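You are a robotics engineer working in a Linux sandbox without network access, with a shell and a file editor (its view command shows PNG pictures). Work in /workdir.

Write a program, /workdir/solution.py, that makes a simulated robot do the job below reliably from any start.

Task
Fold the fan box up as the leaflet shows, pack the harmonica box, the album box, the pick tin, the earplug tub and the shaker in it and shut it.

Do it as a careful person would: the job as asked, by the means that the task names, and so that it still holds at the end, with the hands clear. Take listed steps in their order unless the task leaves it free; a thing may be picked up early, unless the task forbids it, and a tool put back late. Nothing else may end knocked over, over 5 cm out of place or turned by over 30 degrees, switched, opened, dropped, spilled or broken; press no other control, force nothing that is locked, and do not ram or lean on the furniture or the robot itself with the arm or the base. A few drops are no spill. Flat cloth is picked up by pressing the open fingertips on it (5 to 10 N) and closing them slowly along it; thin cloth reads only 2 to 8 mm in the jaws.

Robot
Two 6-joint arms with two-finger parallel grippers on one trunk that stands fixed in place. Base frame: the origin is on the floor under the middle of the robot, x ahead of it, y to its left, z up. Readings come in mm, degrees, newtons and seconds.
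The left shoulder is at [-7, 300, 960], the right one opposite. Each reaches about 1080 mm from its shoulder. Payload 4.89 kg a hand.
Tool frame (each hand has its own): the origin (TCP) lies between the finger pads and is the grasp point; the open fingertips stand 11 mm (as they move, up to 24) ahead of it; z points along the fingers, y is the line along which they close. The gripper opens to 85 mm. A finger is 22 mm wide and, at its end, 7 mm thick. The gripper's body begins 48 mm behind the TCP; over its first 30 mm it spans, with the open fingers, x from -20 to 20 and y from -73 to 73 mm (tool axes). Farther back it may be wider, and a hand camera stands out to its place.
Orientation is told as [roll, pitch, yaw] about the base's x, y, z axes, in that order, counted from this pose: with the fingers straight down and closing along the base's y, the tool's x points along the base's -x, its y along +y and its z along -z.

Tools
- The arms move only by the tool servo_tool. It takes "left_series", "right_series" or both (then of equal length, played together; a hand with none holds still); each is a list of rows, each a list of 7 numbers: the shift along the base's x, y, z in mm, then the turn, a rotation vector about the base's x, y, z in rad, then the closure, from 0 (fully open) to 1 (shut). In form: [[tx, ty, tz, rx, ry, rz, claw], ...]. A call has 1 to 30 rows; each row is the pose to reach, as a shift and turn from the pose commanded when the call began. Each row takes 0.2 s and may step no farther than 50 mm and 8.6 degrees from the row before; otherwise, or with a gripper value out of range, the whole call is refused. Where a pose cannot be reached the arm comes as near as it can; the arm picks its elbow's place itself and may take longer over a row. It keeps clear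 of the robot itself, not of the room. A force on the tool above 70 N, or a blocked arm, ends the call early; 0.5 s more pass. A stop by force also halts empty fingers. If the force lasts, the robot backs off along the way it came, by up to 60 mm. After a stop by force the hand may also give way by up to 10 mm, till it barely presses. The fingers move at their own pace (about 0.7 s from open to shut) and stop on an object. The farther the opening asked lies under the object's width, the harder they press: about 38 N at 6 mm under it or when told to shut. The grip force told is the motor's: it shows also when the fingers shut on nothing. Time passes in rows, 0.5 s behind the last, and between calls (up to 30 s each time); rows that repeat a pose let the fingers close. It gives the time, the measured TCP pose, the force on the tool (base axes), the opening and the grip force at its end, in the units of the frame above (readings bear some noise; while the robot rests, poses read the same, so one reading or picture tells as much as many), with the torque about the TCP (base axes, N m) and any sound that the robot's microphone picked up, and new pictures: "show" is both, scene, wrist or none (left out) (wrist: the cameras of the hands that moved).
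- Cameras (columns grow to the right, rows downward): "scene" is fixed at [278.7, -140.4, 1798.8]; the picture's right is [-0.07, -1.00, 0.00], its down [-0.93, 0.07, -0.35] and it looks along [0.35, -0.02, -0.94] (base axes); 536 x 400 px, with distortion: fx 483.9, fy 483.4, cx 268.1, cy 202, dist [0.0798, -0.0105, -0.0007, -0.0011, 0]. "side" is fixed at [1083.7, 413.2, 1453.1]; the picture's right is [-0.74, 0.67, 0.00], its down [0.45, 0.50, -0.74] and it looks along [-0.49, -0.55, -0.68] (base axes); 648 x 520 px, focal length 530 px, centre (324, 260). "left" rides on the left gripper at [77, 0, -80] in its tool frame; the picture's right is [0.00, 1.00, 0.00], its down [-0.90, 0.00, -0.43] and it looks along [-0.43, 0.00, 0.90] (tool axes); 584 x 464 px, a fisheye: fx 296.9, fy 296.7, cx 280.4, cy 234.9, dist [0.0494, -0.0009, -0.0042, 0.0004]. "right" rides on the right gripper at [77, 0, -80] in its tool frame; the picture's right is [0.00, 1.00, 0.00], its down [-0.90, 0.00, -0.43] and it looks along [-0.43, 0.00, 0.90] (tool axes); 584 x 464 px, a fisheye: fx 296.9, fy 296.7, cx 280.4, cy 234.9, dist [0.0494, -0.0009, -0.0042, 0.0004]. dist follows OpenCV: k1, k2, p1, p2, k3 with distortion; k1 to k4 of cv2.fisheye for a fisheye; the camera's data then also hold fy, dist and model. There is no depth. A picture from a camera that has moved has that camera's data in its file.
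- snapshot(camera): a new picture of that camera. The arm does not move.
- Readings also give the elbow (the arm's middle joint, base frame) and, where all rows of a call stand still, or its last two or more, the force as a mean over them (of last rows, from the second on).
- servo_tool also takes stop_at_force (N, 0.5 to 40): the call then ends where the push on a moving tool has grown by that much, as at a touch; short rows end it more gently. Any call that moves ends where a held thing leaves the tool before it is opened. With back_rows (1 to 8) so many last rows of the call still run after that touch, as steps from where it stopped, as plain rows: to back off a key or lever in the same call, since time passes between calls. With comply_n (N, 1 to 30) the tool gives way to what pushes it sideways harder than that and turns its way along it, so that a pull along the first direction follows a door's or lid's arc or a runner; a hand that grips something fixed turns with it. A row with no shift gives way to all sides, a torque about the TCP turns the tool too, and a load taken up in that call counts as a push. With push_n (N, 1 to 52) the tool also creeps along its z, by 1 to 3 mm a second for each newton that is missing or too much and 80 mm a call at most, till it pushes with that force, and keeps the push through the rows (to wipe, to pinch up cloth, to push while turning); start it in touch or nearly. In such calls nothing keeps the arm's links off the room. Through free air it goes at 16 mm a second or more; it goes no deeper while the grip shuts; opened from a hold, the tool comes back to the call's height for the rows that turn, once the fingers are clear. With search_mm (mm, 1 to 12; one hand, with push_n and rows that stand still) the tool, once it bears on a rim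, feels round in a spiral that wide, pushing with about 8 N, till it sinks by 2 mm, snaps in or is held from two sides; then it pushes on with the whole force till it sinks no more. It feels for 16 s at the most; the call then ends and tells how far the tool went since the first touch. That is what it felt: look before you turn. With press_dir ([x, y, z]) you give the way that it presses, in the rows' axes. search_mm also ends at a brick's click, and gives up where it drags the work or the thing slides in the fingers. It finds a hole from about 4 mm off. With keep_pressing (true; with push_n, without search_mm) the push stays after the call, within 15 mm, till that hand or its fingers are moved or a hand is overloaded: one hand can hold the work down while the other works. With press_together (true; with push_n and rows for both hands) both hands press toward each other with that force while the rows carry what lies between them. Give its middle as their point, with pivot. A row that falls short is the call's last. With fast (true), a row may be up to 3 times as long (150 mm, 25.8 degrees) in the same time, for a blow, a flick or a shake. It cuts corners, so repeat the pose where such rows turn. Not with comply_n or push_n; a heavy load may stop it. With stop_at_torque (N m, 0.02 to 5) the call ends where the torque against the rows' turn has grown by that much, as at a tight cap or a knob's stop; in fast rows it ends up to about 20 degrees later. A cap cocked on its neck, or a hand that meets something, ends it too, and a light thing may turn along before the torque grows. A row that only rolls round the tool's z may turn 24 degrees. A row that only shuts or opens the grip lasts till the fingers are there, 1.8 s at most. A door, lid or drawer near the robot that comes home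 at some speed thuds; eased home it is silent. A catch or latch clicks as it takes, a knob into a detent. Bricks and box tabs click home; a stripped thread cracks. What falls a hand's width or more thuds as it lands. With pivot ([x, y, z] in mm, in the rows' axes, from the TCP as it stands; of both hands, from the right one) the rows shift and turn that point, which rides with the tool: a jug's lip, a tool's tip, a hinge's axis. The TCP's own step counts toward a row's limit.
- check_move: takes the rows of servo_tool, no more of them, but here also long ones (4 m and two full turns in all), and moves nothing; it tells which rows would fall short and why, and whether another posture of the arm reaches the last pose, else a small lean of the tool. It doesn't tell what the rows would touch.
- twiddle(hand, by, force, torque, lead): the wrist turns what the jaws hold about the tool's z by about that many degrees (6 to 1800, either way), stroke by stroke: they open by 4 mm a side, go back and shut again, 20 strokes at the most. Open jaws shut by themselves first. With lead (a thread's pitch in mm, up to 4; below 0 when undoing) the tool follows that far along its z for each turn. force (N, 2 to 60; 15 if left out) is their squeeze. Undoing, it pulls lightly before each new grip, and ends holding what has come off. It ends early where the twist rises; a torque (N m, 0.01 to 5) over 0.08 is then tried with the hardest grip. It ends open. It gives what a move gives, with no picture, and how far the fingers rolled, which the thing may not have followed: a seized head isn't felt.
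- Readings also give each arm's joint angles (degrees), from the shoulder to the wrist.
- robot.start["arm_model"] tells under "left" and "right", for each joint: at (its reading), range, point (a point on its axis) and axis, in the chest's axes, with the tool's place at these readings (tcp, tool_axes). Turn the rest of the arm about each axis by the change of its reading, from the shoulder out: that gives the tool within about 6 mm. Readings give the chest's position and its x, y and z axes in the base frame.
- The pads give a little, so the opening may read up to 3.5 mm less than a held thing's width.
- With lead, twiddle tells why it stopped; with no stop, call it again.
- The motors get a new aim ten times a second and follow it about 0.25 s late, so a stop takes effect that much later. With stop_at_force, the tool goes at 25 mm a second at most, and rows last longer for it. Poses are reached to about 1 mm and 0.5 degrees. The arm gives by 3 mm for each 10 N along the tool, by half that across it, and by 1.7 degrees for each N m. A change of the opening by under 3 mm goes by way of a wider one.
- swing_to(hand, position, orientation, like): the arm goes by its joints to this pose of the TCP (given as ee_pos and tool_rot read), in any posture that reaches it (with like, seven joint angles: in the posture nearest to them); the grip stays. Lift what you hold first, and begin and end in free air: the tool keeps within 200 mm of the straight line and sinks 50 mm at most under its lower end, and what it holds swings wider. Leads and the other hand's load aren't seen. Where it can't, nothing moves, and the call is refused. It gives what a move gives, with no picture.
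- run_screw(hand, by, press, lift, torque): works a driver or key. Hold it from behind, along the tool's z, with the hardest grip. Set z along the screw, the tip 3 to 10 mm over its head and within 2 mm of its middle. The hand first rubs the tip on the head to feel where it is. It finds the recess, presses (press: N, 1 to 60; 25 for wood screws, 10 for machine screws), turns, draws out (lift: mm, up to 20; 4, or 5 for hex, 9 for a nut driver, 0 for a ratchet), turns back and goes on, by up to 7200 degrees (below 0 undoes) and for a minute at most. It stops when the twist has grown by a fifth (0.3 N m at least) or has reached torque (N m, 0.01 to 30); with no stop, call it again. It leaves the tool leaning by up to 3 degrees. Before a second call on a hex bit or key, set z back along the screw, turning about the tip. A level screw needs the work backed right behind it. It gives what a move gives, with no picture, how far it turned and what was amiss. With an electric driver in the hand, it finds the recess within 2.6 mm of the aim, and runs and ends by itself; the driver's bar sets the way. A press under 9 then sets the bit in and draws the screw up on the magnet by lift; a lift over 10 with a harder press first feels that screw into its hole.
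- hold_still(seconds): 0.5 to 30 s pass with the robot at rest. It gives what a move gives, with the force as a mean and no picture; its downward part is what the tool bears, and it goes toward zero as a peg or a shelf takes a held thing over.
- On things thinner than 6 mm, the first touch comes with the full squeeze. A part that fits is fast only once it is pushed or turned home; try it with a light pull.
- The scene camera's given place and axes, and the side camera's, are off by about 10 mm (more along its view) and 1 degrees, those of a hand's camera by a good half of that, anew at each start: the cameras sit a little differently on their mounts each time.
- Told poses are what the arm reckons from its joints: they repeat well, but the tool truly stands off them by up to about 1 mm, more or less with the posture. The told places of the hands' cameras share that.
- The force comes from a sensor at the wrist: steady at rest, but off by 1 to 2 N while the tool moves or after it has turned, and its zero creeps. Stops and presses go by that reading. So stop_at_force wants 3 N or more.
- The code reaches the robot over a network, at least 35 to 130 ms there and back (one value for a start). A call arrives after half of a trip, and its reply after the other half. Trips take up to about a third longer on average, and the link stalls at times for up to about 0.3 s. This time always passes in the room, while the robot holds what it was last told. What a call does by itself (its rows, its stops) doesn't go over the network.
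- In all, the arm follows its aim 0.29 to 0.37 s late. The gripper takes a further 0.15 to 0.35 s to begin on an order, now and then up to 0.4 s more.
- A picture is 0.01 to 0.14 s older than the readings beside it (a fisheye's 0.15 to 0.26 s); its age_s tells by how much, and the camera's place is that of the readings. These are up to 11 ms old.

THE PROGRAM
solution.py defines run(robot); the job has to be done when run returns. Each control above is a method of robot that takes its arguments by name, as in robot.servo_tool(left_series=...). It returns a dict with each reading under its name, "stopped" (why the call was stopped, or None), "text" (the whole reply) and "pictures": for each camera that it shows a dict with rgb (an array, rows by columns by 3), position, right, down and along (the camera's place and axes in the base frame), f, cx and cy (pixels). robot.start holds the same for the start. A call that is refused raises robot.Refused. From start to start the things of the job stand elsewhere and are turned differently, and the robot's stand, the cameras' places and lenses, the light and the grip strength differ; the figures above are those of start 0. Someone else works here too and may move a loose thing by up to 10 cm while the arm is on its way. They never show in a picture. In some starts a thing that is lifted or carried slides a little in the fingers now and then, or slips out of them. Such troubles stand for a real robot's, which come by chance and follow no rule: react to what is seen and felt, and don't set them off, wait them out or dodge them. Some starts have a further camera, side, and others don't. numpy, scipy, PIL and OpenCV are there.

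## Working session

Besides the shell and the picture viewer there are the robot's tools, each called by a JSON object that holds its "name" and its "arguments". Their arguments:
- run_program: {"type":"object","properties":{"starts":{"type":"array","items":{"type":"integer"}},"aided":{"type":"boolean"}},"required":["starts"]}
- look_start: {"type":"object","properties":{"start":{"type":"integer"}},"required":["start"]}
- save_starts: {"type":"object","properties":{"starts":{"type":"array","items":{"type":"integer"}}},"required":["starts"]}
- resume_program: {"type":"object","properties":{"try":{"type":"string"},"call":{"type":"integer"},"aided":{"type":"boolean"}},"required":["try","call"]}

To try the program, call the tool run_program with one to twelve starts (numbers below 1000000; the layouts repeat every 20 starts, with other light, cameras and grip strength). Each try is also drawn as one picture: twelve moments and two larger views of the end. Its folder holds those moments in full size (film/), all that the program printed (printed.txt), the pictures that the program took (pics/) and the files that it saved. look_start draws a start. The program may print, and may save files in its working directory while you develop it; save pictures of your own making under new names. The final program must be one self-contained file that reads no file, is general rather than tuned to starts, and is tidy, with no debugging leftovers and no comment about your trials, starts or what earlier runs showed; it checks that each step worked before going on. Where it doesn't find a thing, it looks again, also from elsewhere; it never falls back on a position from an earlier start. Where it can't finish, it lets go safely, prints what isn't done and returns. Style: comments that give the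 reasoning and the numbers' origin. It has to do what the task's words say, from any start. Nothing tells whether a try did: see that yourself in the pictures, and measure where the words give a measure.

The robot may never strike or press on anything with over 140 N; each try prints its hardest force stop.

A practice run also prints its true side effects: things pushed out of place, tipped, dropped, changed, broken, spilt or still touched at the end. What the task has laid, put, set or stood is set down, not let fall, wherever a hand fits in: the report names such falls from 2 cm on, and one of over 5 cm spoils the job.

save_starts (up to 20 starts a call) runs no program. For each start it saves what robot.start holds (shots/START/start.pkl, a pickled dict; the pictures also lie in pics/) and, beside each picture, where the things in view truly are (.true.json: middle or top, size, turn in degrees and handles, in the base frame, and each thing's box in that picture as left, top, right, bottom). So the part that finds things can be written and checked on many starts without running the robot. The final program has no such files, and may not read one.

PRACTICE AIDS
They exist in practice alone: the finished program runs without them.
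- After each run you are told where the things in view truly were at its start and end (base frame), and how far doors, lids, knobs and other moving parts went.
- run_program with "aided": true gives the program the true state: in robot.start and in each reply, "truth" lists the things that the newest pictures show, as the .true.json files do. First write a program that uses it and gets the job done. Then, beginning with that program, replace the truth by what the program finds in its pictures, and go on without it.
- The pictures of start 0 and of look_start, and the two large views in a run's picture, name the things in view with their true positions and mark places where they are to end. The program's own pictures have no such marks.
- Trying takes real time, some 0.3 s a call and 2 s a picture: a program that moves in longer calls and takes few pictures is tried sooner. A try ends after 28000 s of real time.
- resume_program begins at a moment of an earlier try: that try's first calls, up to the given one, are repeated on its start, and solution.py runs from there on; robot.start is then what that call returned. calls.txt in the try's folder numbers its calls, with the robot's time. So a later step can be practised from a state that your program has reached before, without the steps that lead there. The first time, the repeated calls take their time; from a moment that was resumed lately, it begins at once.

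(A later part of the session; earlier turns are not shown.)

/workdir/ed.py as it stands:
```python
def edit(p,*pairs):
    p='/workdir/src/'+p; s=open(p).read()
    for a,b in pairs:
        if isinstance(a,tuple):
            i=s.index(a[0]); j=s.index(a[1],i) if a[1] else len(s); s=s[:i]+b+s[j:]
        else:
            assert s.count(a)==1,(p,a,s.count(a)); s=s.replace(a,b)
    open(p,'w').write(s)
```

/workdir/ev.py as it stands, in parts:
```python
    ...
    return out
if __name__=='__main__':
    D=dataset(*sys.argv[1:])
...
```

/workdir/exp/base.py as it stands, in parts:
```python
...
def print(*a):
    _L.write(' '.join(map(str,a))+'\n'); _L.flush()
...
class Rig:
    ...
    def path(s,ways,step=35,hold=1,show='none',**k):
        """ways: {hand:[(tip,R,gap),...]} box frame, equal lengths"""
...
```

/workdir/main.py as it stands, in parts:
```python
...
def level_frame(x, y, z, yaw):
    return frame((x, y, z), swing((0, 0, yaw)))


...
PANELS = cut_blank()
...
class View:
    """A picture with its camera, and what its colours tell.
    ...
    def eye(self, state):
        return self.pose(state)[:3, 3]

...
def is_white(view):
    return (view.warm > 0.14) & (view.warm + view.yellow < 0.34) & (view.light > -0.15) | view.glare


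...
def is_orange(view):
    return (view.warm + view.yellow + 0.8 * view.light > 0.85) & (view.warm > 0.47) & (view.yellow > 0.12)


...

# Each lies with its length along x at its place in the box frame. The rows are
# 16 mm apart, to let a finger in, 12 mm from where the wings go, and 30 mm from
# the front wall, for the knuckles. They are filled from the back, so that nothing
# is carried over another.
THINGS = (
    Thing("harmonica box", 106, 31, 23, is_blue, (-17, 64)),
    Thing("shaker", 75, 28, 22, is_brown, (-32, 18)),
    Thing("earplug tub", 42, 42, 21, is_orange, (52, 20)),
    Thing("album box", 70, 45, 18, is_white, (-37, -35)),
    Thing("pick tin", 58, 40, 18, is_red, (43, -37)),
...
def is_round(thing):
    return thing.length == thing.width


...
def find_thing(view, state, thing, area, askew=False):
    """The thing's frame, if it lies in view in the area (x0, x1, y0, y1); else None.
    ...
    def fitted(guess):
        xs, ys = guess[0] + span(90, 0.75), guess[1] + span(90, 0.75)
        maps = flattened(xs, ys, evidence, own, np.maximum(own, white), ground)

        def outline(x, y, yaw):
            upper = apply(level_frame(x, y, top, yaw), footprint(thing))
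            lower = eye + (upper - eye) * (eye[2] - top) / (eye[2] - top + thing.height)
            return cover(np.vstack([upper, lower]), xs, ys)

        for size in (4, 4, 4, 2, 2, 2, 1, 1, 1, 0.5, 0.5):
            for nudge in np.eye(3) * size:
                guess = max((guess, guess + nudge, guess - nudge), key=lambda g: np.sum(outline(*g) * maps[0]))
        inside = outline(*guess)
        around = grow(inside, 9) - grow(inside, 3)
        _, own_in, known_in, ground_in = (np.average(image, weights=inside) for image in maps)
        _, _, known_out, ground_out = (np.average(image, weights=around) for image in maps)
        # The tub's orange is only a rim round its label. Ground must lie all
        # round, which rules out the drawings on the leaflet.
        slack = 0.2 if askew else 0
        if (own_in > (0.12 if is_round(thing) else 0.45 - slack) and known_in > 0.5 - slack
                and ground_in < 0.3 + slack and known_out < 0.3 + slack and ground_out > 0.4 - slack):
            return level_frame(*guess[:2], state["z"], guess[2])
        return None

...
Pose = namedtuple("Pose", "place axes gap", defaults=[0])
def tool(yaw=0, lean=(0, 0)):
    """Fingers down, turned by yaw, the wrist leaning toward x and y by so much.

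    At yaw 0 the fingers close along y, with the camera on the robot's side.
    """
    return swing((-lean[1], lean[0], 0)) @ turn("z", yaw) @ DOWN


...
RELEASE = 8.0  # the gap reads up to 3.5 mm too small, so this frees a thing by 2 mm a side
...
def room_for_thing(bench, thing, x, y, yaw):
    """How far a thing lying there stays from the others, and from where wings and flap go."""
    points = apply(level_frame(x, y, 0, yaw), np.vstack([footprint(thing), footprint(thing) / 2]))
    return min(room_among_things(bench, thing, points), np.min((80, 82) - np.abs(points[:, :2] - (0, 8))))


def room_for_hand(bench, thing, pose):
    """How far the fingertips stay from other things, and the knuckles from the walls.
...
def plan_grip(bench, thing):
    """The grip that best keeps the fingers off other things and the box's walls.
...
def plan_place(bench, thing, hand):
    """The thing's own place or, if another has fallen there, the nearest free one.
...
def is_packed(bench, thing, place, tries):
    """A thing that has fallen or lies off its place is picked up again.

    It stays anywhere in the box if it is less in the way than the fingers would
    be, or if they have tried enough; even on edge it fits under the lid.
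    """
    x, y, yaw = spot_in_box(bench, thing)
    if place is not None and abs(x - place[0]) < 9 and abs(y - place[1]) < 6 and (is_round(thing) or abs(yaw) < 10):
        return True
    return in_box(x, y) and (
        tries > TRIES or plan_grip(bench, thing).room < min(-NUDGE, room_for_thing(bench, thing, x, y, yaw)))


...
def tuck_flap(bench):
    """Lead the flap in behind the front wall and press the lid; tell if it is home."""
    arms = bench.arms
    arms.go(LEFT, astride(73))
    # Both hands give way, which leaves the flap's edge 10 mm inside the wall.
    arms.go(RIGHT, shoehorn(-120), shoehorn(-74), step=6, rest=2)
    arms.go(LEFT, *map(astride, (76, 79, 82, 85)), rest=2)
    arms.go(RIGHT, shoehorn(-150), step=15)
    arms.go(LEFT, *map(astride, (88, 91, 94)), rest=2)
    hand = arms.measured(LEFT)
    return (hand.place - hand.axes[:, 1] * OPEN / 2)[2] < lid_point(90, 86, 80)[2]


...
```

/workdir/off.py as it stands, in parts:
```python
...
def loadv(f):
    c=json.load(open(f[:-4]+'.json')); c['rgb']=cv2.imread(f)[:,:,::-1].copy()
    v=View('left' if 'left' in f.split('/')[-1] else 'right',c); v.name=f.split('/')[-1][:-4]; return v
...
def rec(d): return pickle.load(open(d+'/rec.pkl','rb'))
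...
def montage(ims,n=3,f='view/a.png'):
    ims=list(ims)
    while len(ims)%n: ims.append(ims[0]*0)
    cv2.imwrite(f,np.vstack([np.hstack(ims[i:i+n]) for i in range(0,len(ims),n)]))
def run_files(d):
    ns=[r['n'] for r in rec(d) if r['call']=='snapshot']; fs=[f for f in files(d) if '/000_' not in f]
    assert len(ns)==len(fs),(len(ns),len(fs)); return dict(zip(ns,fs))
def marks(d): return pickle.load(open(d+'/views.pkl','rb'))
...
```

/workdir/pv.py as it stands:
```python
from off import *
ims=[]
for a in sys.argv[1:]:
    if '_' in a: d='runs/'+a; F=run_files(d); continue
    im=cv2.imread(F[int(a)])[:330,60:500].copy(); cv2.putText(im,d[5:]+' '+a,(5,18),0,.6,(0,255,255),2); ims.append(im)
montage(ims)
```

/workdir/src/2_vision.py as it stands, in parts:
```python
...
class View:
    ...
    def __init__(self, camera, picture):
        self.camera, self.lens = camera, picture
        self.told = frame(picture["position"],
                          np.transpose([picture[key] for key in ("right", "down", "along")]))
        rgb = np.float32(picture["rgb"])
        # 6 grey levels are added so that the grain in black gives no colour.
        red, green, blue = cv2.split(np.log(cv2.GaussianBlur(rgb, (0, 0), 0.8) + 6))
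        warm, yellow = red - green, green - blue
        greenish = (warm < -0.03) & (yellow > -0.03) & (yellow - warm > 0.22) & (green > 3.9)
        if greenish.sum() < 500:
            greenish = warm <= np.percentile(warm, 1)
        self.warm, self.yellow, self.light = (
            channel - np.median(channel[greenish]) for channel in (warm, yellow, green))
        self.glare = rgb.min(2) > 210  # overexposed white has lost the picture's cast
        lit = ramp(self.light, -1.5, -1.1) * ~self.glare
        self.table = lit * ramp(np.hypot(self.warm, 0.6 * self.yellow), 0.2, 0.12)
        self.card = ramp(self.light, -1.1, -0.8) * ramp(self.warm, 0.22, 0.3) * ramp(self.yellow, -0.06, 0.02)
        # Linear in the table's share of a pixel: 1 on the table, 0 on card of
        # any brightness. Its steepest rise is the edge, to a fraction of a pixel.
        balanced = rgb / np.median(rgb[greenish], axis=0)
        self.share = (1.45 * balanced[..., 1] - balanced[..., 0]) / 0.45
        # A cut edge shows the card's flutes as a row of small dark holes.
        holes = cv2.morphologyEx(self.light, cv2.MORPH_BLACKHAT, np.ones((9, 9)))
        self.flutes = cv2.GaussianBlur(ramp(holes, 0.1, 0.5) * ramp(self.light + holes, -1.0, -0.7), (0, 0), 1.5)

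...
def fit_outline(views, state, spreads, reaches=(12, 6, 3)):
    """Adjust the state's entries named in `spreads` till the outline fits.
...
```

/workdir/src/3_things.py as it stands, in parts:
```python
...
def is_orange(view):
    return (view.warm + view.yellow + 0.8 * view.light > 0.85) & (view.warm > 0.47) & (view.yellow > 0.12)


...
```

```bash
cd /workdir && cat > lid.py <<'E'
from off import *
for d in sorted(glob.glob('runs/'+sys.argv[1]+'*')):
    R=[r for r in rec(d) if 'time_s' in r]; out=[]
    for r in R[-6:]:
        T={t['name']:t for t in r.get('truth') or []}
        g=lambda n:T.get('fan box '+n,{}).get('now',float('nan'))
        out.append(f"{r['time_s']-R[-1]['time_s']:.0f}:{g('back wall'):.1f}/{g('lid'):.1f}")
    print(d[-3:],*out, [l.split()[3] for l in open(d+'/log.txt') if 'ANGLE' in l and 'lid' in l])
E
python3 lid.py 039
```

```text
t41 -21:87.1/84.8 -20:89.1/92.7 -9:88.8/92.9 -7:88.7/93.1 -4:88.7/93.1 0:88.7/93.1 ['92.0']
t42 -21:87.8/84.1 -20:89.5/92.2 -9:89.1/92.6 -7:88.9/92.8 -4:88.9/92.8 0:88.9/92.8 ['88.0']
t43 -21:87.1/84.8 -20:89.5/92.6 -9:89.1/92.9 -7:89.0/93.1 -4:89.0/93.1 0:89.0/93.1 ['88.0']
t46 -21:87.2/84.3 -20:90.1/91.9 -9:90.0/92.1 -7:89.7/92.4 -4:89.7/92.4 0:89.7/92.4 ['88.0']
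t47 -21:87.1/85.3 -20:89.3/92.8 -9:89.0/93.0 -7:88.9/93.2 -4:88.9/93.2 0:88.9/93.2 ['90.0']
t48 -22:87.9/85.5 -20:89.4/92.7 -9:89.3/92.8 -7:89.2/92.9 -4:89.2/92.9 0:89.2/92.9 ['88.0']
t50 -22:88.0/83.3 -20:89.8/91.9 -10:89.8/91.9 -8:89.5/92.2 -4:89.5/92.2 0:89.5/92.2 ['92.0']
t53 -21:86.9/85.7 -19:89.1/92.7 -9:88.8/93.0 -7:88.7/93.0 -4:88.7/93.0 0:88.7/93.0 ['88.0']
t56 -21:86.8/84.8 -19:89.2/92.5 -9:88.8/92.9 -7:88.3/93.4 -4:88.3/93.4 0:88.3/93.4 ['88.0']
t57 -21:87.2/84.8 -19:89.4/92.2 -9:89.4/92.3 -7:88.9/92.8 -4:88.9/92.8 0:88.9/92.8 ['88.0']
t58 -22:87.1/84.7 -20:89.2/92.5 -9:89.2/92.5 -7:88.7/93.0 -4:88.7/93.0 0:88.7/93.0 ['92.0']
t59 -22:87.1/86.0 -20:88.5/93.5 -10:88.0/94.1 -8:87.8/94.3 -4:87.8/94.3 0:87.8/94.3 ['92.0']
```

```bash
cd /workdir && python3 - <<'E'
from ed import edit
edit('7_pack.py',
("if place is not None and abs(x - place[0]) < 9 and abs(y - place[1]) < 6 and (is_round(thing) or abs(yaw) < 10):",
 "if place is not None and np.hypot(x - place[0], y - place[1]) < 12 and (is_round(thing) or abs(yaw) < 12):"))
edit('3_things.py',
("(-17, 64)","(-17, 66)"),("(-32, 18)","(-32, 20.5)"),("(52, 20)","(52, 21)"),
("""The rows are
# 16 mm apart, to let a finger in, 12 mm from where the wings go, and 30 mm from
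# the front wall, for the knuckles. They are filled from the back, so that nothing
# is carried over another.""","""The rows are
# at least 16 mm apart, to let a finger in, 12 mm from where the wings go, and 30 mm
# from the front wall, for the knuckles. They are filled from the back, so that
# nothing is carried over one that is packed."""))
edit('8_shut.py',("(88, 91, 94)","(88, 91, 93)"))
E
./build dev.py; python3 - <<'E'
import sys; sys.path.insert(0,'/workdir')
from main import *
class B: pass
b=B(); b.arms=B(); b.arms.frame=np.eye(4); b.off_wall=lambda p:p
b.spots={}
for t in THINGS:
    b.spots[t]=level_frame(*t.place,0,0)
    h=Pose(np.zeros(3),tool(),t.width+RELEASE)
    print(t.name, plan_place(b,t,h), round(room_for_thing(b,t,*t.place,0),1), round(room_for_hand(b,t,h._replace(place=np.array([*t.place,0]))),1), round(plan_grip(b,t).room,1))
E
```

```text
harmonica box (-17, 66) 8.5 4.0 4.0
shaker (-32, 20.5) 10.5 2.0 2.0
earplug tub (52, 21) 7.0 5.0 5.0
album box (-37, -35) 8.0 0.1 0.1
pick tin (43, -37) 8.0 0.6 0.6
```

```bash
cd /workdir && cat jumps.py | head -30; python3 jumps.py 039 2>&1 | cut -c1-200 | head -40
```

```text
from off import *
for d in sorted(sum((glob.glob('runs/'+a+'*') for a in sys.argv[1:]),[])):
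    last={}; out=[]; M=marks(d)[1]
    for r in rec(d):
        for t in r.get('truth') or []:
            if t['name'] in [x.name for x in THINGS]+['fan box']:
                c=np.array(t['centre']); p=last.get(t['name']); last[t['name']]=c
                if p is not None and np.linalg.norm(c-p)>12 and (t['name']=='fan box' or c[1]<last['fan box'][1]-100): out.append(f"{r['n']}:{t['name'][:3]}{(c-p)[:2].astype(int)}")
    print(d[5:],*out)
039_start41 40:fan[-1 25] 41:fan[-34   1] 135:fan[ -2 -69]
039_start42 40:fan[ 0 52] 41:fan[-36  -1] 134:fan[ -2 -23]
039_start43 40:fan[ 0 33] 41:fan[-55   0] 134:fan[ -1 -82]
039_start46 40:fan[ 0 27] 41:fan[-48  -1] 135:fan[ -2 -54]
039_start47 40:fan[ 0 49] 41:fan[-63   1] 134:fan[ -2 -59]
039_start48 40:fan[ 1 27] 41:fan[-42   0] 136:fan[ -4 -87] 231:sha[-21 104]
039_start50 43:fan[-62  -1] 136:fan[ -2 -33]
039_start53 41:fan[-72   0]
039_start56 41:fan[-77   0] 134:fan[ -2 -88] 216:har[-16 154] 216:alb[-13  42] 217:har[ -1 -22]
039_start57 40:fan[-1 29] 41:fan[-94   0] 134:fan[ -1 -90]
039_start58 42:fan[ 0 43] 43:fan[-35   1] 139:fan[  0 -65]
039_start59 43:fan[-95   0] 139:fan[ -1 -67]
```

```bash
cd /workdir && OMP_NUM_THREADS=1 python3 ev.py 039; grep -c ASKEW runs/039*/log.txt | tr '\n' ' '; grep -h TRACK runs/039*/log.txt | python3 -c "
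import sys,re,collections
D=collections.defaultdict(list)
for l in sys.stdin:
    p=l.split(); f=[x.split('/') for x in p[4:6]]; f=max(((int(a),float(b)) for a,b in f),key=lambda t:t[0]*t[1]); e=[float(x) for x in re.search(r'\[(.*)\]',l)[1].split()]
    D[p[2]].append((*f,*map(abs,e)))
import numpy as np
for k,v in D.items():
    v=np.array(v); print(k,len(v),'min count',v[:,0].min(),'min share',v[:,1].min(),'max err',np.nanmax(v[:,2:],0))
"; grep -h ANGLE runs/039*/log.txt | python3 -c "
import sys,re,collections
D=collections.defaultdict(list)
for l in sys.stdin:
    m=re.search(r'ANGLE \d+ (.*) ([\d.-]+) true (\S+)',l); D[m[1]].append((float(m[2]),float(m[3]) if m[3]!='None' else float('nan')))
import numpy as np
for k,v in D.items():
    v=np.array(v); print(k,len(v),v[:,0].min(),v[:,0].max(),'true',np.nanmin(v[:,1]),np.nanmax(v[:,1]))
"
```

```text
183 views 87 s
har vis 107 miss 0 askew 0 err [1.3 1.8 3.1] yaw [0. 1.] >7: 0 | not vis: >25 n 0 a 1
   
sha vis 73 miss 0 askew 0 err [1.  2.3 3. ] yaw [0. 2.] >7: 1 | not vis: >25 n 0 a 0
    039/42:273n8
ear vis 80 miss 2 askew 0 err [1.3 2.2 2.5] yaw [0. 0.] >7: 0 | not vis: >25 n 0 a 0
    039/59:35-0 039/59:131-0
alb vis 53 miss 0 askew 0 err [1.3 2.  2.2] yaw [0. 1.] >7: 0 | not vis: >25 n 0 a 0
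   
pic vis 66 miss 0 askew 0 err [1.1 1.9 2.6] yaw [0. 2.] >7: 0 | not vis: >25 n 0 a 0
   
runs/039_start41/log.txt:0 runs/039_start42/log.txt:0 runs/039_start43/log.txt:0 runs/039_start46/log.txt:0 runs/039_start47/log.txt:0 runs/039_start48/log.txt:0 runs/039_start50/log.txt:0 runs/039_start53/log.txt:0 runs/039_start56/log.txt:0 runs/039_start57/log.txt:0 runs/039_start58/log.txt:0 runs/039_start59/log.txt:0 hold_down:848 96 min count 72.0 min share 0.83 max err [2.5 4.  1.3 0.3]
lift_edge:900 72 min count 72.0 min share 0.74 max err [2.4 3.6 1.3 0.4]
fold_up:924 60 min count 77.0 min share 0.93 max err [2.6 3.7 1.3 0.3]
slide_box:946 47 min count 85.0 min share 0.94 max err [1.9 1.9 1.3 0.4]
fold_ears:1011 24 min count 65.0 min share 0.76 max err [2.4 3.3 1.3 0.4]
fold_ears:1004 12 min count 106.0 min share 0.82 max err [2.3 1.1 1.3 0.3]
raise_back_wall:1117 12 min count 84.0 min share 0.97 max err [2.1 4.1 1.3 0.2]
raise_back_wall:1129 12 min count 166.0 min share 0.98 max err [1.9 1.3 1.3 0.2]
pack:1327 77 min count 96.0 min share 0.95 max err [1.8 2.2 1.3 0.3]
carry_in:1303 62 min count 60.0 min share 0.86 max err [2.4 2.9 1.3 0.4]
swing_lid_over:1380 12 min count 77.0 min share 0.92 max err [1.9 3.3 1.3 0.2]
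shut:1421 12 min count 97.0 min share 0.98 max err [1.8 1.4 1.3 0.3]
('side', -1) 12 92.0 94.0 true 93.2 94.5
('side', 1) 12 90.0 92.0 true 89.4 93.3
('ear', 1, 1) 12 90.0 92.0 true 91.5 93.1
('ear', -1, 1) 12 90.0 92.0 true 91.2 92.6
('ear', 1, -1) 12 90.0 94.0 true 91.5 94.6
('ear', -1, -1) 12 90.0 94.0 true 91.1 93.1
('wing', -1) 12 90.0 94.0 true 92.1 96.2
('wing', 1) 12 90.0 94.0 true 90.9 94.9
flap 12 48.0 54.0 true 49.9 54.8
back wall 12 32.0 36.0 true 32.9 38.2
lid 12 88.0 92.0 true 92.2 94.3
```

```bash
cd /workdir && grep -E "THINGS" runs/039_start59/log.txt | head -8 | cut -c1-150; grep -E "THINGS" runs/039_start58/log.txt | head -6 | cut -c1-150; python3 pv.py 039_start59 35 37 131 039_start58 35 37 039_start50 35
```

```text
   THINGS 5 survey:761  har[-0.4 -0.7] sha[0.1 0.8] ear[ 0.6 -0.2] alb[-0.9 -1.2] pic[-0.4  0.8]
   THINGS 35 seek:819  har[ 0.1 -1.2] sha[ 0.6 -0.2] ear- alb[-0.9 -2.7] pic[-0.4 -0.7]
   THINGS 37 seek:819  ear[ 0.6 -0.2]
   THINGS 131 seek:819  har[-0.4 -0.7] sha[0.1 0.8] ear- alb[-1.4 -1.7] pic[-0.9  0.3]
   THINGS 133 seek:819  ear[ 0.1 -0.2]
   THINGS 215 pack:1328  har[-0.9  1.2] sha- ear[-0.4  1.7] alb[-1.4  1.7] pic-
   THINGS 217 pick_up:1248  har[-0.4 -0.2] sha[-0.4  1.3] ear[-0.9 -0.7] alb[-1.9 -1.2] pic-
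   THINGS 229 pack:1328  har[0.1 0.5] sha- ear[-0.4  0.5] alb[-0.9  0.5] pic-
   THINGS 5 survey:761  har[ 1.  -0.1] sha[ 0.  -0.6] ear- alb[ 1.  -0.1] pic[1.  0.9]
   THINGS 35 seek:819  har[ 1.  -0.1] sha[-0.5 -0.6] ear- alb[ 1.  -0.1] pic[1.  0.9]
   THINGS 37 seek:819  ear[1.  0.9]
   THINGS 131 seek:819  har[ 0.5 -0.6] sha[ 0.  -0.1] ear- alb[1.  0.4] pic[0.5 0.9]
   THINGS 133 seek:819  ear[1.  0.9]
   THINGS 215 pack:1328  har[1.  2.4] sha[1.  3.9] ear[1.  2.4] alb- pic[0.  3.9]
```

View /workdir/view/a.png

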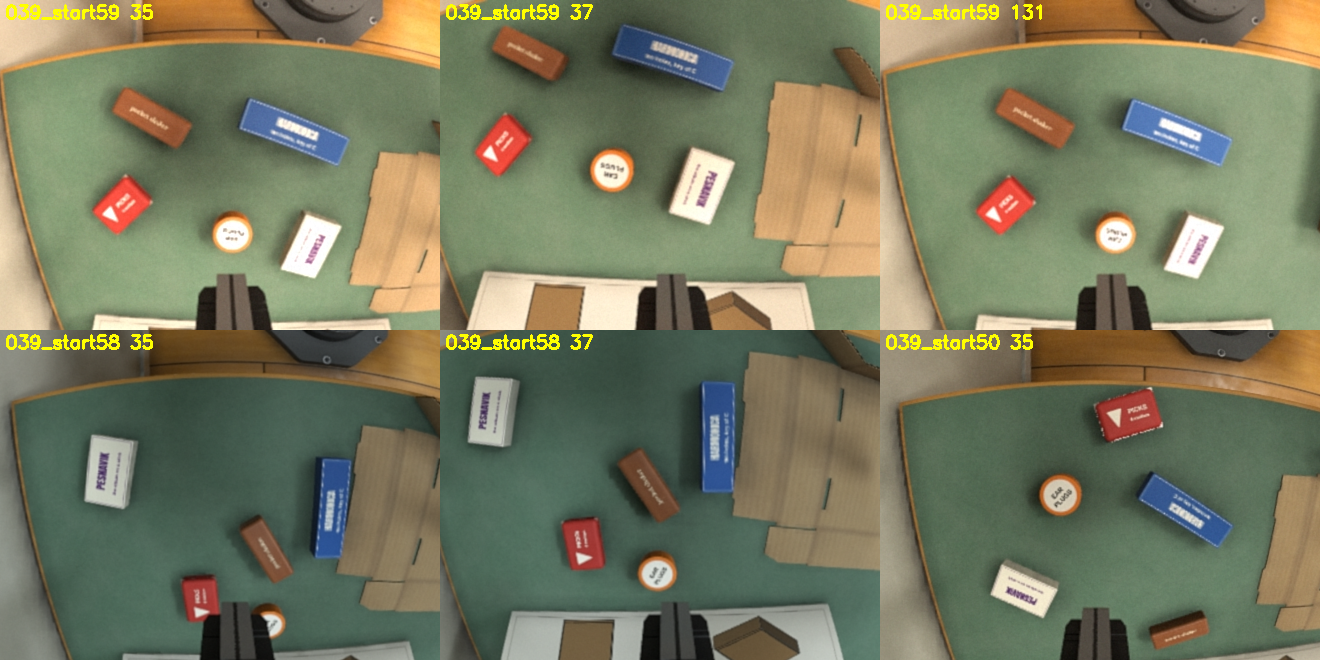

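```bash
cd /workdir && cat > why.py <<'E'
from off import *
import main,inspect
src=inspect.getsource(main.find_thing).replace("        slack = 0.2","        ST.append((*guess,own_in,known_in,ground_in,known_out,ground_out))\n        slack = 0.2")
main.ST=ST=[]; exec(src,main.__dict__)
def stats(d,n,th,V=None):
    for v in marks(d)[0]:
        if v[0]=='things' and v[1]==n:
            view=V or loadv(run_files(d)[n]); y=view.eye(v[2])[1]; ST.clear()
            s=main.find_thing(view,v[2],th,(v[3],v[3]+325,max(y-420,v[4]),y+420)); return s,np.array(ST),view
if __name__=='__main__':
    np.set_printoptions(precision=2)
    for n in sys.argv[3:]:
        s,st,v=stats('runs/'+sys.argv[1],int(n),THINGS[int(sys.argv[2])]); print(n,s is not None); print(st)
E
python3 why.py 039_start59 2 35 37 245 255 281; python3 - <<'E'
from why import *
s,st,v=stats('runs/039_start59',35,THINGS[2]); np.set_printoptions(precision=2)
r=232
for c in range(268,284): print(c,v.lens['rgb'][r,c],np.array([v.warm[r,c],v.yellow[r,c],v.light[r,c]]),is_orange(v)[r,c],is_white(v)[r,c])
E
```

```text
35 False
[[ 563.63 -328.23    6.      0.1     0.67    0.01    0.      1.  ]
 [ 573.63 -239.23   -1.5     0.      0.95    0.      0.54    0.38]
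 [ 496.63 -615.23    6.      0.      1.      0.      0.95    0.02]]
37 True
[[ 563.63 -327.23    3.5     0.28    0.81    0.      0.      1.  ]]
268 [89 96 72] [ 0.05  0.01 -0.38] False False
269 [90 96 71] [ 0.08  0.03 -0.39] False False
270 [97 97 70] [ 0.15  0.06 -0.39] False False
271 [112  95  63] [ 0.3   0.15 -0.37] False False
272 [153 107  61] [ 0.44  0.26 -0.25] False False
273 [210 139  73] [ 0.49  0.33 -0.05] False False
274 [244 167  88] [0.48 0.32 0.11] True False
275 [249 183 107] [0.4  0.21 0.23] False False
276 [252 208 150] [0.29 0.04 0.36] False True
277 [255 245 211] [ 0.19 -0.1   0.47] False True
278 [255 253 240] [ 0.14 -0.19  0.53] False True
279 [252 252 248] [ 0.12 -0.23  0.54] False True
280 [252 252 252] [ 0.12 -0.25  0.54] False True
281 [255 255 254] [ 0.12 -0.25  0.54] False True
282 [255 255 255] [ 0.13 -0.25  0.52] False True
283 [254 250 243] [ 0.14 -0.23  0.5 ] False TrueTraceback (most recent call last):
  File "/workdir/why.py", line 13, in <module>
    s,st,v=stats('runs/'+sys.argv[1],int(n),THINGS[int(sys.argv[2])]); print(n,s is not None); print(st)
    ^^^^^^
TypeError: cannot unpack non-iterable NoneType object
```

```bash
cd /workdir && cat ev.py; cat > marg.py <<'E'
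from why import *
from multiprocessing import Pool
def one(d):
    R={r['n']:r for r in rec(d)}; F=run_files(d); out=[]; done=set()
    for v in marks(d)[0]:
        if v[0]!='things' or v[1] in done or len(v)<5: continue
        done.add(v[1]); T={t['name']:t for t in R[v[1]].get('truth') or []}; view=loadv(F[v[1]])
        for i,th in enumerate(THINGS):
            if th.name not in T or str(i) not in sys.argv[1]: continue
            s,st,_=stats(d,v[1],th,view); c=T[th.name]['centre']
            for row in st: out.append((d[5:],v[1],i,np.hypot(*(row[:2]-c[:2]))<8,s is not None,*row[3:]))
    return out
if __name__=='__main__':
    ds=sorted(sum((glob.glob('runs/'+a+'*') for a in sys.argv[2:]),[]))
    O=sum(Pool(2).map(one,ds),[]); pickle.dump(O,open('/tmp/marg.pkl','wb')); np.set_printoptions(precision=2)
    for i,th in enumerate(THINGS):
        A=[o for o in O if o[2]==i and o[3]]
        if not A: continue
        a=np.array([o[5:] for o in A]); print(th.name,len(a),'own',np.percentile(a[:,0],[0,5,50]),'known',np.percentile(a[:,1],[0,5,50]),'gin',np.percentile(a[:,2],[100,95]),'kout',np.percentile(a[:,3],[100,95]),'gout',np.percentile(a[:,4],[0,5]))
        print('  lowest own',[(o[0],o[1],round(float(o[5]),2)) for o in sorted(A,key=lambda o:o[5])[:6]])
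E
OMP_NUM_THREADS=1 python3 marg.py 01234 029 030 039
```

```text
from ds import *
from multiprocessing import Pool
cv2.setNumThreads(1)
def one(e):
    v=loadv(e['f']); st=e['st']; y=v.eye(st)[1]; area=e['edge'],e['edge']+325,max(y-420,e['end']),y+420; out=[]
    for t in THINGS:
        x=e['T'].get(t); vis=False
        if x:
            f=level_frame(*x['centre'][:2],x['centre'][2]+t.height/2,x['yaw']); P=apply(f,footprint(t)); p=v.project(st,P)
            vis=p[:,0].min()>60 and p[:,0].max()<520 and p[:,1].min()>3 and p[:,1].max()<270 and (first_hit(panel_frames(st),v.eye(st),P)>1).mean()>.9
        s=find_thing(v,st,t,area); how='n'
        if s is None: s=find_thing(v,st,t,area,True); how='a'
        if s is None: out.append((e['d'],e['n'],t.name[:3],vis,'-',0,0)); continue
        c=x or e['L'].get(t)
        err=np.linalg.norm(s[:2,3]-c['centre'][:2]) if c else 999
        ya=0 if is_round(t) or not c else abs((np.degrees(np.arctan2(s[1,0],s[0,0]))-c['yaw']+90)%180-90)
        out.append((e['d'],e['n'],t.name[:3],vis,how,round(float(err),1),round(float(ya))))
    return out
if __name__=='__main__':
    D=dataset(*sys.argv[1:])
    for e in D:
        same=sorted((o for o in D if o['d']==e['d']),key=lambda o:(o['n']>e['n'])*-1000-abs(o['n']-e['n'])); e['L']={}
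        for o in same: e['L'].update(o['T'])
    t0=time.time(); O=sum(Pool(4).map(one,D),[]); print(len(D),'views',round(time.time()-t0),'s')
    for k in ('har','sha','ear','alb','pic'):
        V=[o for o in O if o[2]==k and o[3]]; N=[o for o in O if o[2]==k and not o[3]]
        E=[o[5] for o in V if o[4]!='-']; Y=[o[6] for o in V if o[4]!='-']
        print(k,'vis',len(V),'miss',sum(o[4]=='-' for o in V),'askew',sum(o[4]=='a' for o in V),'err',np.percentile(E,[50,90,97]),'yaw',np.percentile(Y,[50,97]),'>7:',sum(e>7 for e in E),'| not vis: >25 n',sum(o[4]=='n' and o[5]>25 for o in N),'a',sum(o[4]=='a' and o[5]>25 for o in N))
        B=[o for o in V if o[4]!='n' or o[5]>7]+[o for o in N if o[5]>25 and o[4]=='n']
        print('   ',*[f"{o[0].replace('_start','/')}:{o[1]}{o[4]}{o[5]:.0f}" for o in B[::max(1,len(B)//12)]])
    pickle.dump(O,open('/tmp/O.pkl','wb'))
harmonica box 301 own [0.29 0.61 0.77] known [0.29 0.68 0.85] gin [0.12 0.06] kout [0.03 0.  ] gout [0.36 0.79]
  lowest own [('039_start42', 210, 0.29), ('029_start12', 260, 0.54), ('030_start5', 298, 0.55), ('030_start14', 294, 0.56), ('029_start9', 291, 0.57), ('029_start7', 312, 0.57)]
shaker 307 own [0.12 0.42 0.78] known [0.12 0.43 0.78] gin [0.38 0.29] kout [0.31 0.  ] gout [0.23 0.57]
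  lowest own [('039_start41', 224, 0.12), ('039_start41', 211, 0.13), ('039_start43', 223, 0.28), ('039_start56', 212, 0.28), ('039_start43', 210, 0.3), ('030_start10', 5, 0.31)]
earplug tub 286 own [0.   0.18 0.29] known [0.08 0.46 0.75] gin [0.25 0.19] kout [0.06 0.  ] gout [0.32 0.57]
  lowest own [('030_start6', 315, 0.0), ('039_start59', 131, 0.06), ('039_start59', 35, 0.1), ('030_start0', 128, 0.12), ('030_start15', 201, 0.13), ('039_start56', 233, 0.13)]
album box 319 own [0.15 0.67 0.9 ] known [0.15 0.67 0.9 ] gin [0.31 0.08] kout [0.03 0.  ] gout [0.37 0.68]
  lowest own [('029_start11', 247, 0.15), ('029_start11', 234, 0.15), ('029_start11', 221, 0.16), ('029_start11', 208, 0.19), ('030_start15', 214, 0.23), ('039_start57', 238, 0.49)]
pick tin 281 own [0.04 0.24 0.75] known [0.04 0.24 0.81] gin [0.18 0.1 ] kout [0.2  0.02] gout [0.23 0.4 ]
  lowest own [('039_start57', 238, 0.04), ('029_start11', 262, 0.07), ('030_start0', 245, 0.11), ('030_start15', 253, 0.16), ('029_start9', 258, 0.17), ('039_start50', 227, 0.19)]
```

```bash
cd /workdir && cat > t12.py <<'E'
from why import *
np.set_printoptions(precision=2)
old=main.is_orange
def new(view):
    return old(view)|(view.yellow>0.2)&(view.warm>0.3)&(view.light>-0.1)
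def new2(view):
    return old(view)|(view.yellow>0.17)&(view.warm>0.25)&(view.lens['rgb'][...,0]>205)
for d in ['039_start59','030_start0','030_start15','039_start56','030_start5','030_start14','039_start58']:
    d='runs/'+d; R={r['n']:r for r in rec(d)}; F=run_files(d)
    ns=sorted({v[1] for v in marks(d)[0] if v[0]=='things' and any(t['name']=='earplug tub' for t in R[v[1]].get('truth') or [])})
    for n in (ns[1],ns[len(ns)//2],ns[-1]):
        c=[t for t in R[n]['truth'] if t['name']=='earplug tub'][0]['centre']; out=[]
        for gain in (1,1.2):
            v=loadv(F[n]); L=dict(v.lens); L['rgb']=np.uint8(np.clip(L['rgb']*float(gain),0,255)); v=View('right',L)
            for f in (old,new,new2):
                s,st,_=stats(d,n,THINGS[2]._replace(colour=f),v); r=[x for x in st if np.hypot(*(x[:2]-c[:2]))<8]
                out.append((f'{r[0][3]:.2f}/{r[0][6]:.2f}' if r else '    -    ')+f'({f(v).sum()//100:3d})')
        print(d[5:],n,*out)
E
python3 t12.py
```

```text
039_start59 35 0.10/0.00( 43) 0.17/0.00(138) 0.20/0.00(128) 0.07/0.00( 28) 0.14/0.00( 69) 0.21/0.00(124)
039_start59 231     -    (340)     -    (416)     -    (398)     -    (269)     -    (381)     -    (444)
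039_start59 281 0.22/0.00(114) 0.23/0.00(148) 0.24/0.00(141) 0.19/0.00( 47) 0.24/0.00(136) 0.27/0.00(156)
030_start0 35 0.22/0.00(136) 0.24/0.00(162) 0.22/0.00(137) 0.18/0.00(137) 0.21/0.00(163) 0.22/0.00(144)
030_start0 230 0.30/0.00(176) 0.30/0.00(187) 0.30/0.00(177) 0.29/0.00(161) 0.30/0.00(189) 0.30/0.00(190)
030_start0 282 0.28/0.00(172) 0.28/0.00(182) 0.28/0.00(174) 0.24/0.00(146) 0.26/0.00(187) 0.28/0.00(188)
030_start15 35 0.24/0.00(109) 0.25/0.00(124) 0.24/0.00(109) 0.23/0.00(112) 0.25/0.00(127) 0.24/0.00(112)
030_start15 238 0.29/0.00(155) 0.29/0.00(165) 0.29/0.00(155) 0.29/0.00(157) 0.29/0.00(168) 0.29/0.00(160)
030_start15 291 0.29/0.00(149) 0.29/0.00(158) 0.29/0.00(149) 0.29/0.00(153) 0.29/0.00(162) 0.29/0.00(154)
039_start56 35 0.25/0.00(176) 0.29/0.00(207) 0.25/0.00(176) 0.26/0.00(180) 0.29/0.00(210) 0.26/0.00(182)
039_start56 233 0.13/0.00( 15) 0.13/0.00( 49) 0.13/0.00( 15) 0.13/0.00( 16) 0.13/0.00( 68) 0.13/0.00( 17)
039_start56 283 0.28/0.00(212) 0.28/0.00(219) 0.28/0.00(212) 0.29/0.00(214) 0.29/0.00(221) 0.29/0.00(215)
030_start5 35 0.26/0.00(142) 0.29/0.00(160) 0.26/0.00(142) 0.25/0.00(144) 0.28/0.00(163) 0.25/0.00(146)
030_start5 267     -    (147)     -    (152)     -    (149)     -    (150)     -    (157)     -    (163)
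030_start5 348 0.17/0.00(157) 0.20/0.00(162) 0.20/0.00(159) 0.16/0.00(163) 0.21/0.00(168) 0.23/0.00(168)
030_start14 35 0.24/0.00(144) 0.27/0.00(170) 0.24/0.00(144) 0.25/0.00(149) 0.27/0.00(174) 0.25/0.00(151)
030_start14 266     -    (149)     -    (167)     -    (150)     -    (154)     -    (172)     -    (163)
030_start14 320 0.29/0.00(164) 0.30/0.00(174) 0.29/0.00(164) 0.30/0.00(172) 0.30/0.00(181) 0.30/0.00(174)
039_start58 35 0.17/0.00(138) 0.19/0.00(151) 0.17/0.00(138) 0.18/0.00(141) 0.19/0.00(154) 0.18/0.00(141)
039_start58 230     -    ( 57)     -    ( 71)     -    ( 57)     -    ( 57)     -    ( 77)     -    ( 58)
039_start58 280 0.29/0.00(148) 0.29/0.00(159) 0.29/0.00(148) 0.29/0.00(153) 0.29/0.00(163) 0.29/0.00(153)
```

```bash
cd /workdir && python3 - <<'E'
from ed import edit
edit('2_vision.py',
("""        self.glare = rgb.min(2) > 210  # overexposed white has lost the picture's cast
""","""        self.glare = rgb.min(2) > 210  # overexposed white has lost the picture's cast
        self.burnt = rgb[..., 0] > 205  # overexposed red makes `warm` read too low
"""))
edit('3_things.py',
("""    return (view.warm + view.yellow + 0.8 * view.light > 0.85) & (view.warm > 0.47) & (view.yellow > 0.12)
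""","""    return ((view.warm + view.yellow + 0.8 * view.light > 0.85) & (view.warm > 0.47) & (view.yellow > 0.12)
            | view.burnt & (view.warm > 0.25) & (view.yellow > 0.17))
"""))
E
./build dev.py; cat > gain.py <<'E'
from why import *
from multiprocessing import Pool
import re
cv2.setNumThreads(1)
G=[(1,1,1),(.65,.65,.65),(1.25,1.25,1.25),(1.5,1.5,1.5),(1.12,1,.88),(.88,1,1.12)]
def one(d):
    R={r['n']:r for r in rec(d)}; F=run_files(d); V=marks(d)[0]; L=open(d+'/log.txt').read()
    hov=[int(x) for x in re.findall(r'THINGS (\d+) pick_up',L)]; last=int(re.findall(r'THINGS (\d+) pack',L)[-1])
    jobs=[(last,t) for t in THINGS]+(list(zip(hov,THINGS)) if len(hov)==5 else [])
    tr=[v for v in V if v[0]=='track']; tr=tr[1:24:4]+tr[-4:]; out=[]
    for g in G:
        def view(n):
            c=dict(loadv(F[n]).lens); c['rgb']=np.uint8(np.clip(c['rgb']*np.array(g,float),0,255)); return View('left' if 'left' in F[n] else 'right',c)
        miss=[f'{t.name[:3]}{"B" if n==last else ""}' for n,t in jobs if stats(d,n,t,view(n))[0] is None]
        lo=[]
        for v in tr:
            f=fit_outline([view(v[1])],v[2],{"x":8,"y":8,"yaw":3,**{k:5 for k in PANELS if v[2].get(k)}}); lo.append((f.count,f.share))
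        out.append(f"{min(x[0] for x in lo)}/{min(x[1] for x in lo):.2f}"+''.join(' '+m for m in miss))
    c=loadv(F[hov[0]]); m=np.median(c.lens['rgb'][c.table>.9],0)
    return f'{d[5:]} {m} '+' | '.join(out)
if __name__=='__main__':
    print(*Pool(2).map(one,sorted(sum((glob.glob('runs/'+a) for a in sys.argv[1:]),[]))),sep='\n')
E
OMP_NUM_THREADS=1 python3 gain.py '039*' 030_start5 030_start14
```

```text
030_start14 [ 97. 130. 108.] 79/0.82 | 79/0.82 | 79/0.83 | 57/0.86 | 79/0.82 | 78/0.83
030_start5 [110. 135. 101.] 69/0.82 | 69/0.81 | 40/0.44 | 23/0.13 | 69/0.81 | 69/0.81
039_start41 [ 82. 105.  90.] 72/0.83 | 72/0.83 | 72/0.84 | 58/0.83 | 72/0.83 | 72/0.83
039_start42 [ 96. 123. 103.] 64/0.82 | 64/0.85 | 64/0.82 | 62/0.81 | 64/0.84 | 64/0.83
039_start43 [ 99. 123. 100.] 72/0.81 | 71/0.82 | 71/0.77 | 71/0.71 | 72/0.83 | 72/0.82
039_start46 [109. 139. 115.] 66/0.77 | 66/0.79 | 66/0.75 | 34/0.76 | 66/0.78 | 66/0.78
039_start47 [ 89. 113.  88.] 79/0.87 | 80/0.85 | 56/0.81 | 15/0.84 | 79/0.87 | 79/0.85
039_start48 [ 90. 113.  97.] 69/0.83 | 69/0.83 | 68/0.84 | 68/0.83 | 69/0.82 | 69/0.84
039_start50 [80. 98. 79.] 81/0.77 | 81/0.77 | 80/0.74 | 75/0.69 | 81/0.77 | 81/0.77
039_start53 [117. 142. 116.] 64/0.74 | 64/0.73 | 46/0.81 | 18/0.85 | 64/0.70 alb | 64/0.74
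039_start56 [ 79. 100.  79.] 66/0.90 | 66/0.91 | 66/0.92 | 44/0.88 | 66/0.91 | 66/0.90
039_start57 [108. 138. 113.] 65/0.95 | 65/0.95 | 65/0.92 | 20/0.91 | 65/0.90 | 65/0.95
039_start58 [71. 95. 82.] 73/0.82 | 73/0.84 | 73/0.82 | 49/0.82 | 73/0.82 | 73/0.83
039_start59 [121. 139. 106.] 70/0.75 | 70/0.75 alb | 39/0.48 | 13/0.27 | 59/0.78 earB albB ear alb | 70/0.75
```

{"name": "save_starts", "arguments": {"starts": [500,501,502,503,504,505,506,507,508,509,510,511,512,513,514,515,516,517,518,519]}}

```text
shots/500: start.pkl, pics/000_scene.true.json, pics/000_right.true.json, pics/000_left.true.json, pics/000_side.true.json
shots/501: start.pkl, pics/000_scene.true.json, pics/000_right.true.json, pics/000_left.true.json, pics/000_side.true.json
shots/502: start.pkl, pics/000_scene.true.json, pics/000_right.true.json, pics/000_left.true.json, pics/000_side.true.json
shots/503: start.pkl, pics/000_scene.true.json, pics/000_right.true.json, pics/000_left.true.json, pics/000_side.true.json
shots/504: start.pkl, pics/000_scene.true.json, pics/000_right.true.json, pics/000_left.true.json, pics/000_side.true.json
shots/505: start.pkl, pics/000_scene.true.json, pics/000_right.true.json, pics/000_left.true.json, pics/000_side.true.json
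shots/506: start.pkl, pics/000_scene.true.json, pics/000_right.true.json, pics/000_left.true.json, pics/000_side.true.json
shots/507: start.pkl, pics/000_scene.true.json, pics/000_right.true.json, pics/000_left.true.json, pics/000_side.true.json
shots/508: start.pkl, pics/000_scene.true.json, pics/000_right.true.json, pics/000_left.true.json, pics/000_side.true.json
shots/509: start.pkl, pics/000_scene.true.json, pics/000_right.true.json, pics/000_left.true.json, pics/000_side.true.json
shots/510: start.pkl, pics/000_scene.true.json, pics/000_right.true.json, pics/000_left.true.json, pics/000_side.true.json
shots/511: start.pkl, pics/000_scene.true.json, pics/000_right.true.json, pics/000_left.true.json, pics/000_side.true.json
shots/512: start.pkl, pics/000_scene.true.json, pics/000_right.true.json, pics/000_left.true.json, pics/000_side.true.json
shots/513: start.pkl, pics/000_scene.true.json, pics/000_right.true.json, pics/000_left.true.json, pics/000_side.true.json
shots/514: start.pkl, pics/000_scene.true.json, pics/000_right.true.json, pics/000_left.true.json, pics/000_side.true.json
shots/515: start.pkl, pics/000_scene.true.json, pics/000_right.true.json, pics/000_left.true.json, pics/000_side.true.json
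shots/516: start.pkl, pics/000_scene.true.json, pics/000_right.true.json, pics/000_left.true.json, pics/000_side.true.json
shots/517: start.pkl, pics/000_scene.true.json, pics/000_right.true.json, pics/000_left.true.json, pics/000_side.true.json
shots/518: start.pkl, pics/000_scene.true.json, pics/000_right.true.json, pics/000_left.true.json, pics/000_side.true.json
shots/519: start.pkl, pics/000_scene.true.json, pics/000_right.true.json, pics/000_left.true.json, pics/000_side.true.json
```

{"name": "save_starts", "arguments": {"starts": [520,521,522,523,524,525,526,527,528,529,530,531,532,533,534,535,536,537,538,539]}}

```text
shots/520: start.pkl, pics/000_scene.true.json, pics/000_right.true.json, pics/000_left.true.json, pics/000_side.true.json
shots/521: start.pkl, pics/000_scene.true.json, pics/000_right.true.json, pics/000_left.true.json, pics/000_side.true.json
shots/522: start.pkl, pics/000_scene.true.json, pics/000_right.true.json, pics/000_left.true.json, pics/000_side.true.json
shots/523: start.pkl, pics/000_scene.true.json, pics/000_right.true.json, pics/000_left.true.json, pics/000_side.true.json
shots/524: start.pkl, pics/000_scene.true.json, pics/000_right.true.json, pics/000_left.true.json, pics/000_side.true.json
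shots/525: start.pkl, pics/000_scene.true.json, pics/000_right.true.json, pics/000_left.true.json, pics/000_side.true.json
shots/526: start.pkl, pics/000_scene.true.json, pics/000_right.true.json, pics/000_left.true.json, pics/000_side.true.json
shots/527: start.pkl, pics/000_scene.true.json, pics/000_right.true.json, pics/000_left.true.json, pics/000_side.true.json
shots/528: start.pkl, pics/000_scene.true.json, pics/000_right.true.json, pics/000_left.true.json, pics/000_side.true.json
shots/529: start.pkl, pics/000_scene.true.json, pics/000_right.true.json, pics/000_left.true.json, pics/000_side.true.json
shots/530: start.pkl, pics/000_scene.true.json, pics/000_right.true.json, pics/000_left.true.json, pics/000_side.true.json
shots/531: start.pkl, pics/000_scene.true.json, pics/000_right.true.json, pics/000_left.true.json, pics/000_side.true.json
shots/532: start.pkl, pics/000_scene.true.json, pics/000_right.true.json, pics/000_left.true.json, pics/000_side.true.json
shots/533: start.pkl, pics/000_scene.true.json, pics/000_right.true.json, pics/000_left.true.json, pics/000_side.true.json
shots/534: start.pkl, pics/000_scene.true.json, pics/000_right.true.json, pics/000_left.true.json, pics/000_side.true.json
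shots/535: start.pkl, pics/000_scene.true.json, pics/000_right.true.json, pics/000_left.true.json, pics/000_side.true.json
shots/536: start.pkl, pics/000_scene.true.json, pics/000_right.true.json, pics/000_left.true.json, pics/000_side.true.json
shots/537: start.pkl, pics/000_scene.true.json, pics/000_right.true.json, pics/000_left.true.json, pics/000_side.true.json
shots/538: start.pkl, pics/000_scene.true.json, pics/000_right.true.json, pics/000_left.true.json, pics/000_side.true.json
shots/539: start.pkl, pics/000_scene.true.json, pics/000_right.true.json, pics/000_left.true.json, pics/000_side.true.json
```

```bash
cd /workdir && cat > bright.py <<'E'
from off import *
O=[]
for f in glob.glob('shots/*/pics/*left.png')+glob.glob('shots/*/pics/*right.png')+glob.glob('runs/039*/pics/000_left.png')+glob.glob('runs/039*/pics/000_right.png'):
    v=loadv(f); rgb=v.lens['rgb']; c=(v.card>.9)&(abs(v.yellow-.11)<.08)&(v.warm<.46)
    if c.sum()<500: continue
    t=np.median(rgb[v.table>.9],0); g=np.percentile(rgb[c][:,1],85)
    O.append((round(g*1.45*t[0]/t[1]),f.split('/')[1][-3:]+f.split('_')[-1][0],round(t[1]),round(np.log(t[0]/t[1]),2),round(np.log(t[1]/t[2]),2)))
O.sort(); print(len(O)); print([tuple(map(str,o)) for o in O[:3]+O[-12:]]); a=np.array([(o[0],*o[2:]) for o in O]); np.set_printoptions(precision=2); print(np.percentile(a,[0,5,50,95,100],axis=0))
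E
python3 bright.py
```

```text
184
[('125', '10l', '80', '-0.29', '0.15'), ('146', '524l', '103', '-0.27', '0.16'), ('150', '529r', '93', '-0.23', '0.19'), ('252', '34r', '162', '-0.19', '0.2'), ('254', '28l', '143', '-0.12', '0.29'), ('254', '532r', '148', '-0.22', '0.25'), ('256', '509l', '179', '-0.18', '0.17'), ('260', '512r', '152', '-0.18', '0.25'), ('262', '519r', '175', '-0.19', '0.21'), ('264', '26l', '170', '-0.18', '0.19'), ('264', '514l', '175', '-0.24', '0.17'), ('265', '507r', '186', '-0.2', '0.22'), ('266', '20l', '163', '-0.17', '0.21'), ('268', '507l', '194', '-0.21', '0.21'), ('269', '34l', '180', '-0.21', '0.16')]
[[125.    80.    -0.32   0.1 ]
 [167.   104.    -0.29   0.14]
 [201.   132.    -0.23   0.21]
 [254.   169.85  -0.16   0.27]
 [269.   194.    -0.12   0.3 ]]
```

```bash
cd /workdir && python3 - <<'E'
from off import *
np.set_printoptions(precision=2)
ims=[]
for f in ['shots/507/pics/000_right.png','shots/519/pics/000_right.png','shots/514/pics/000_left.png']:
    v=loadv(f); rgb=v.lens['rgb']; ims.append(rgb[:330,60:500,::-1])
    c=(abs(v.yellow-.1)<.08)&(v.warm<.5)&(v.warm>.15); c=cv2.erode(np.uint8(c),np.ones((7,7)))>0
    print([(g,int(np.median(rgb[m][:,0])),round(float(np.median(v.warm[m])),2),round(float(np.median(v.yellow[m])),2)) for g in range(150,256,12) if (m:=c&(abs(rgb[...,1].astype(int)-g)<6)).sum()>20])
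montage(ims)
E
```

```text
[(150, 191, 0.42, 0.11), (162, 206, 0.42, 0.12), (174, 216, 0.4, 0.1), (186, 226, 0.36, 0.1), (198, 239, 0.36, 0.1), (210, 252, 0.35, 0.09), (222, 255, 0.31, 0.09), (234, 255, 0.27, 0.09), (246, 255, 0.23, 0.08)]
[(150, 192, 0.44, 0.11), (162, 207, 0.42, 0.1), (174, 219, 0.41, 0.09), (186, 224, 0.35, 0.09), (198, 237, 0.35, 0.09), (210, 249, 0.35, 0.08), (222, 255, 0.32, 0.08), (234, 255, 0.27, 0.08), (246, 255, 0.24, 0.08)]
[(162, 191, 0.38, 0.14), (174, 203, 0.38, 0.14), (186, 213, 0.38, 0.1), (198, 226, 0.36, 0.09), (210, 239, 0.36, 0.09), (222, 250, 0.35, 0.1), (234, 255, 0.32, 0.09), (246, 255, 0.28, 0.09)]
```

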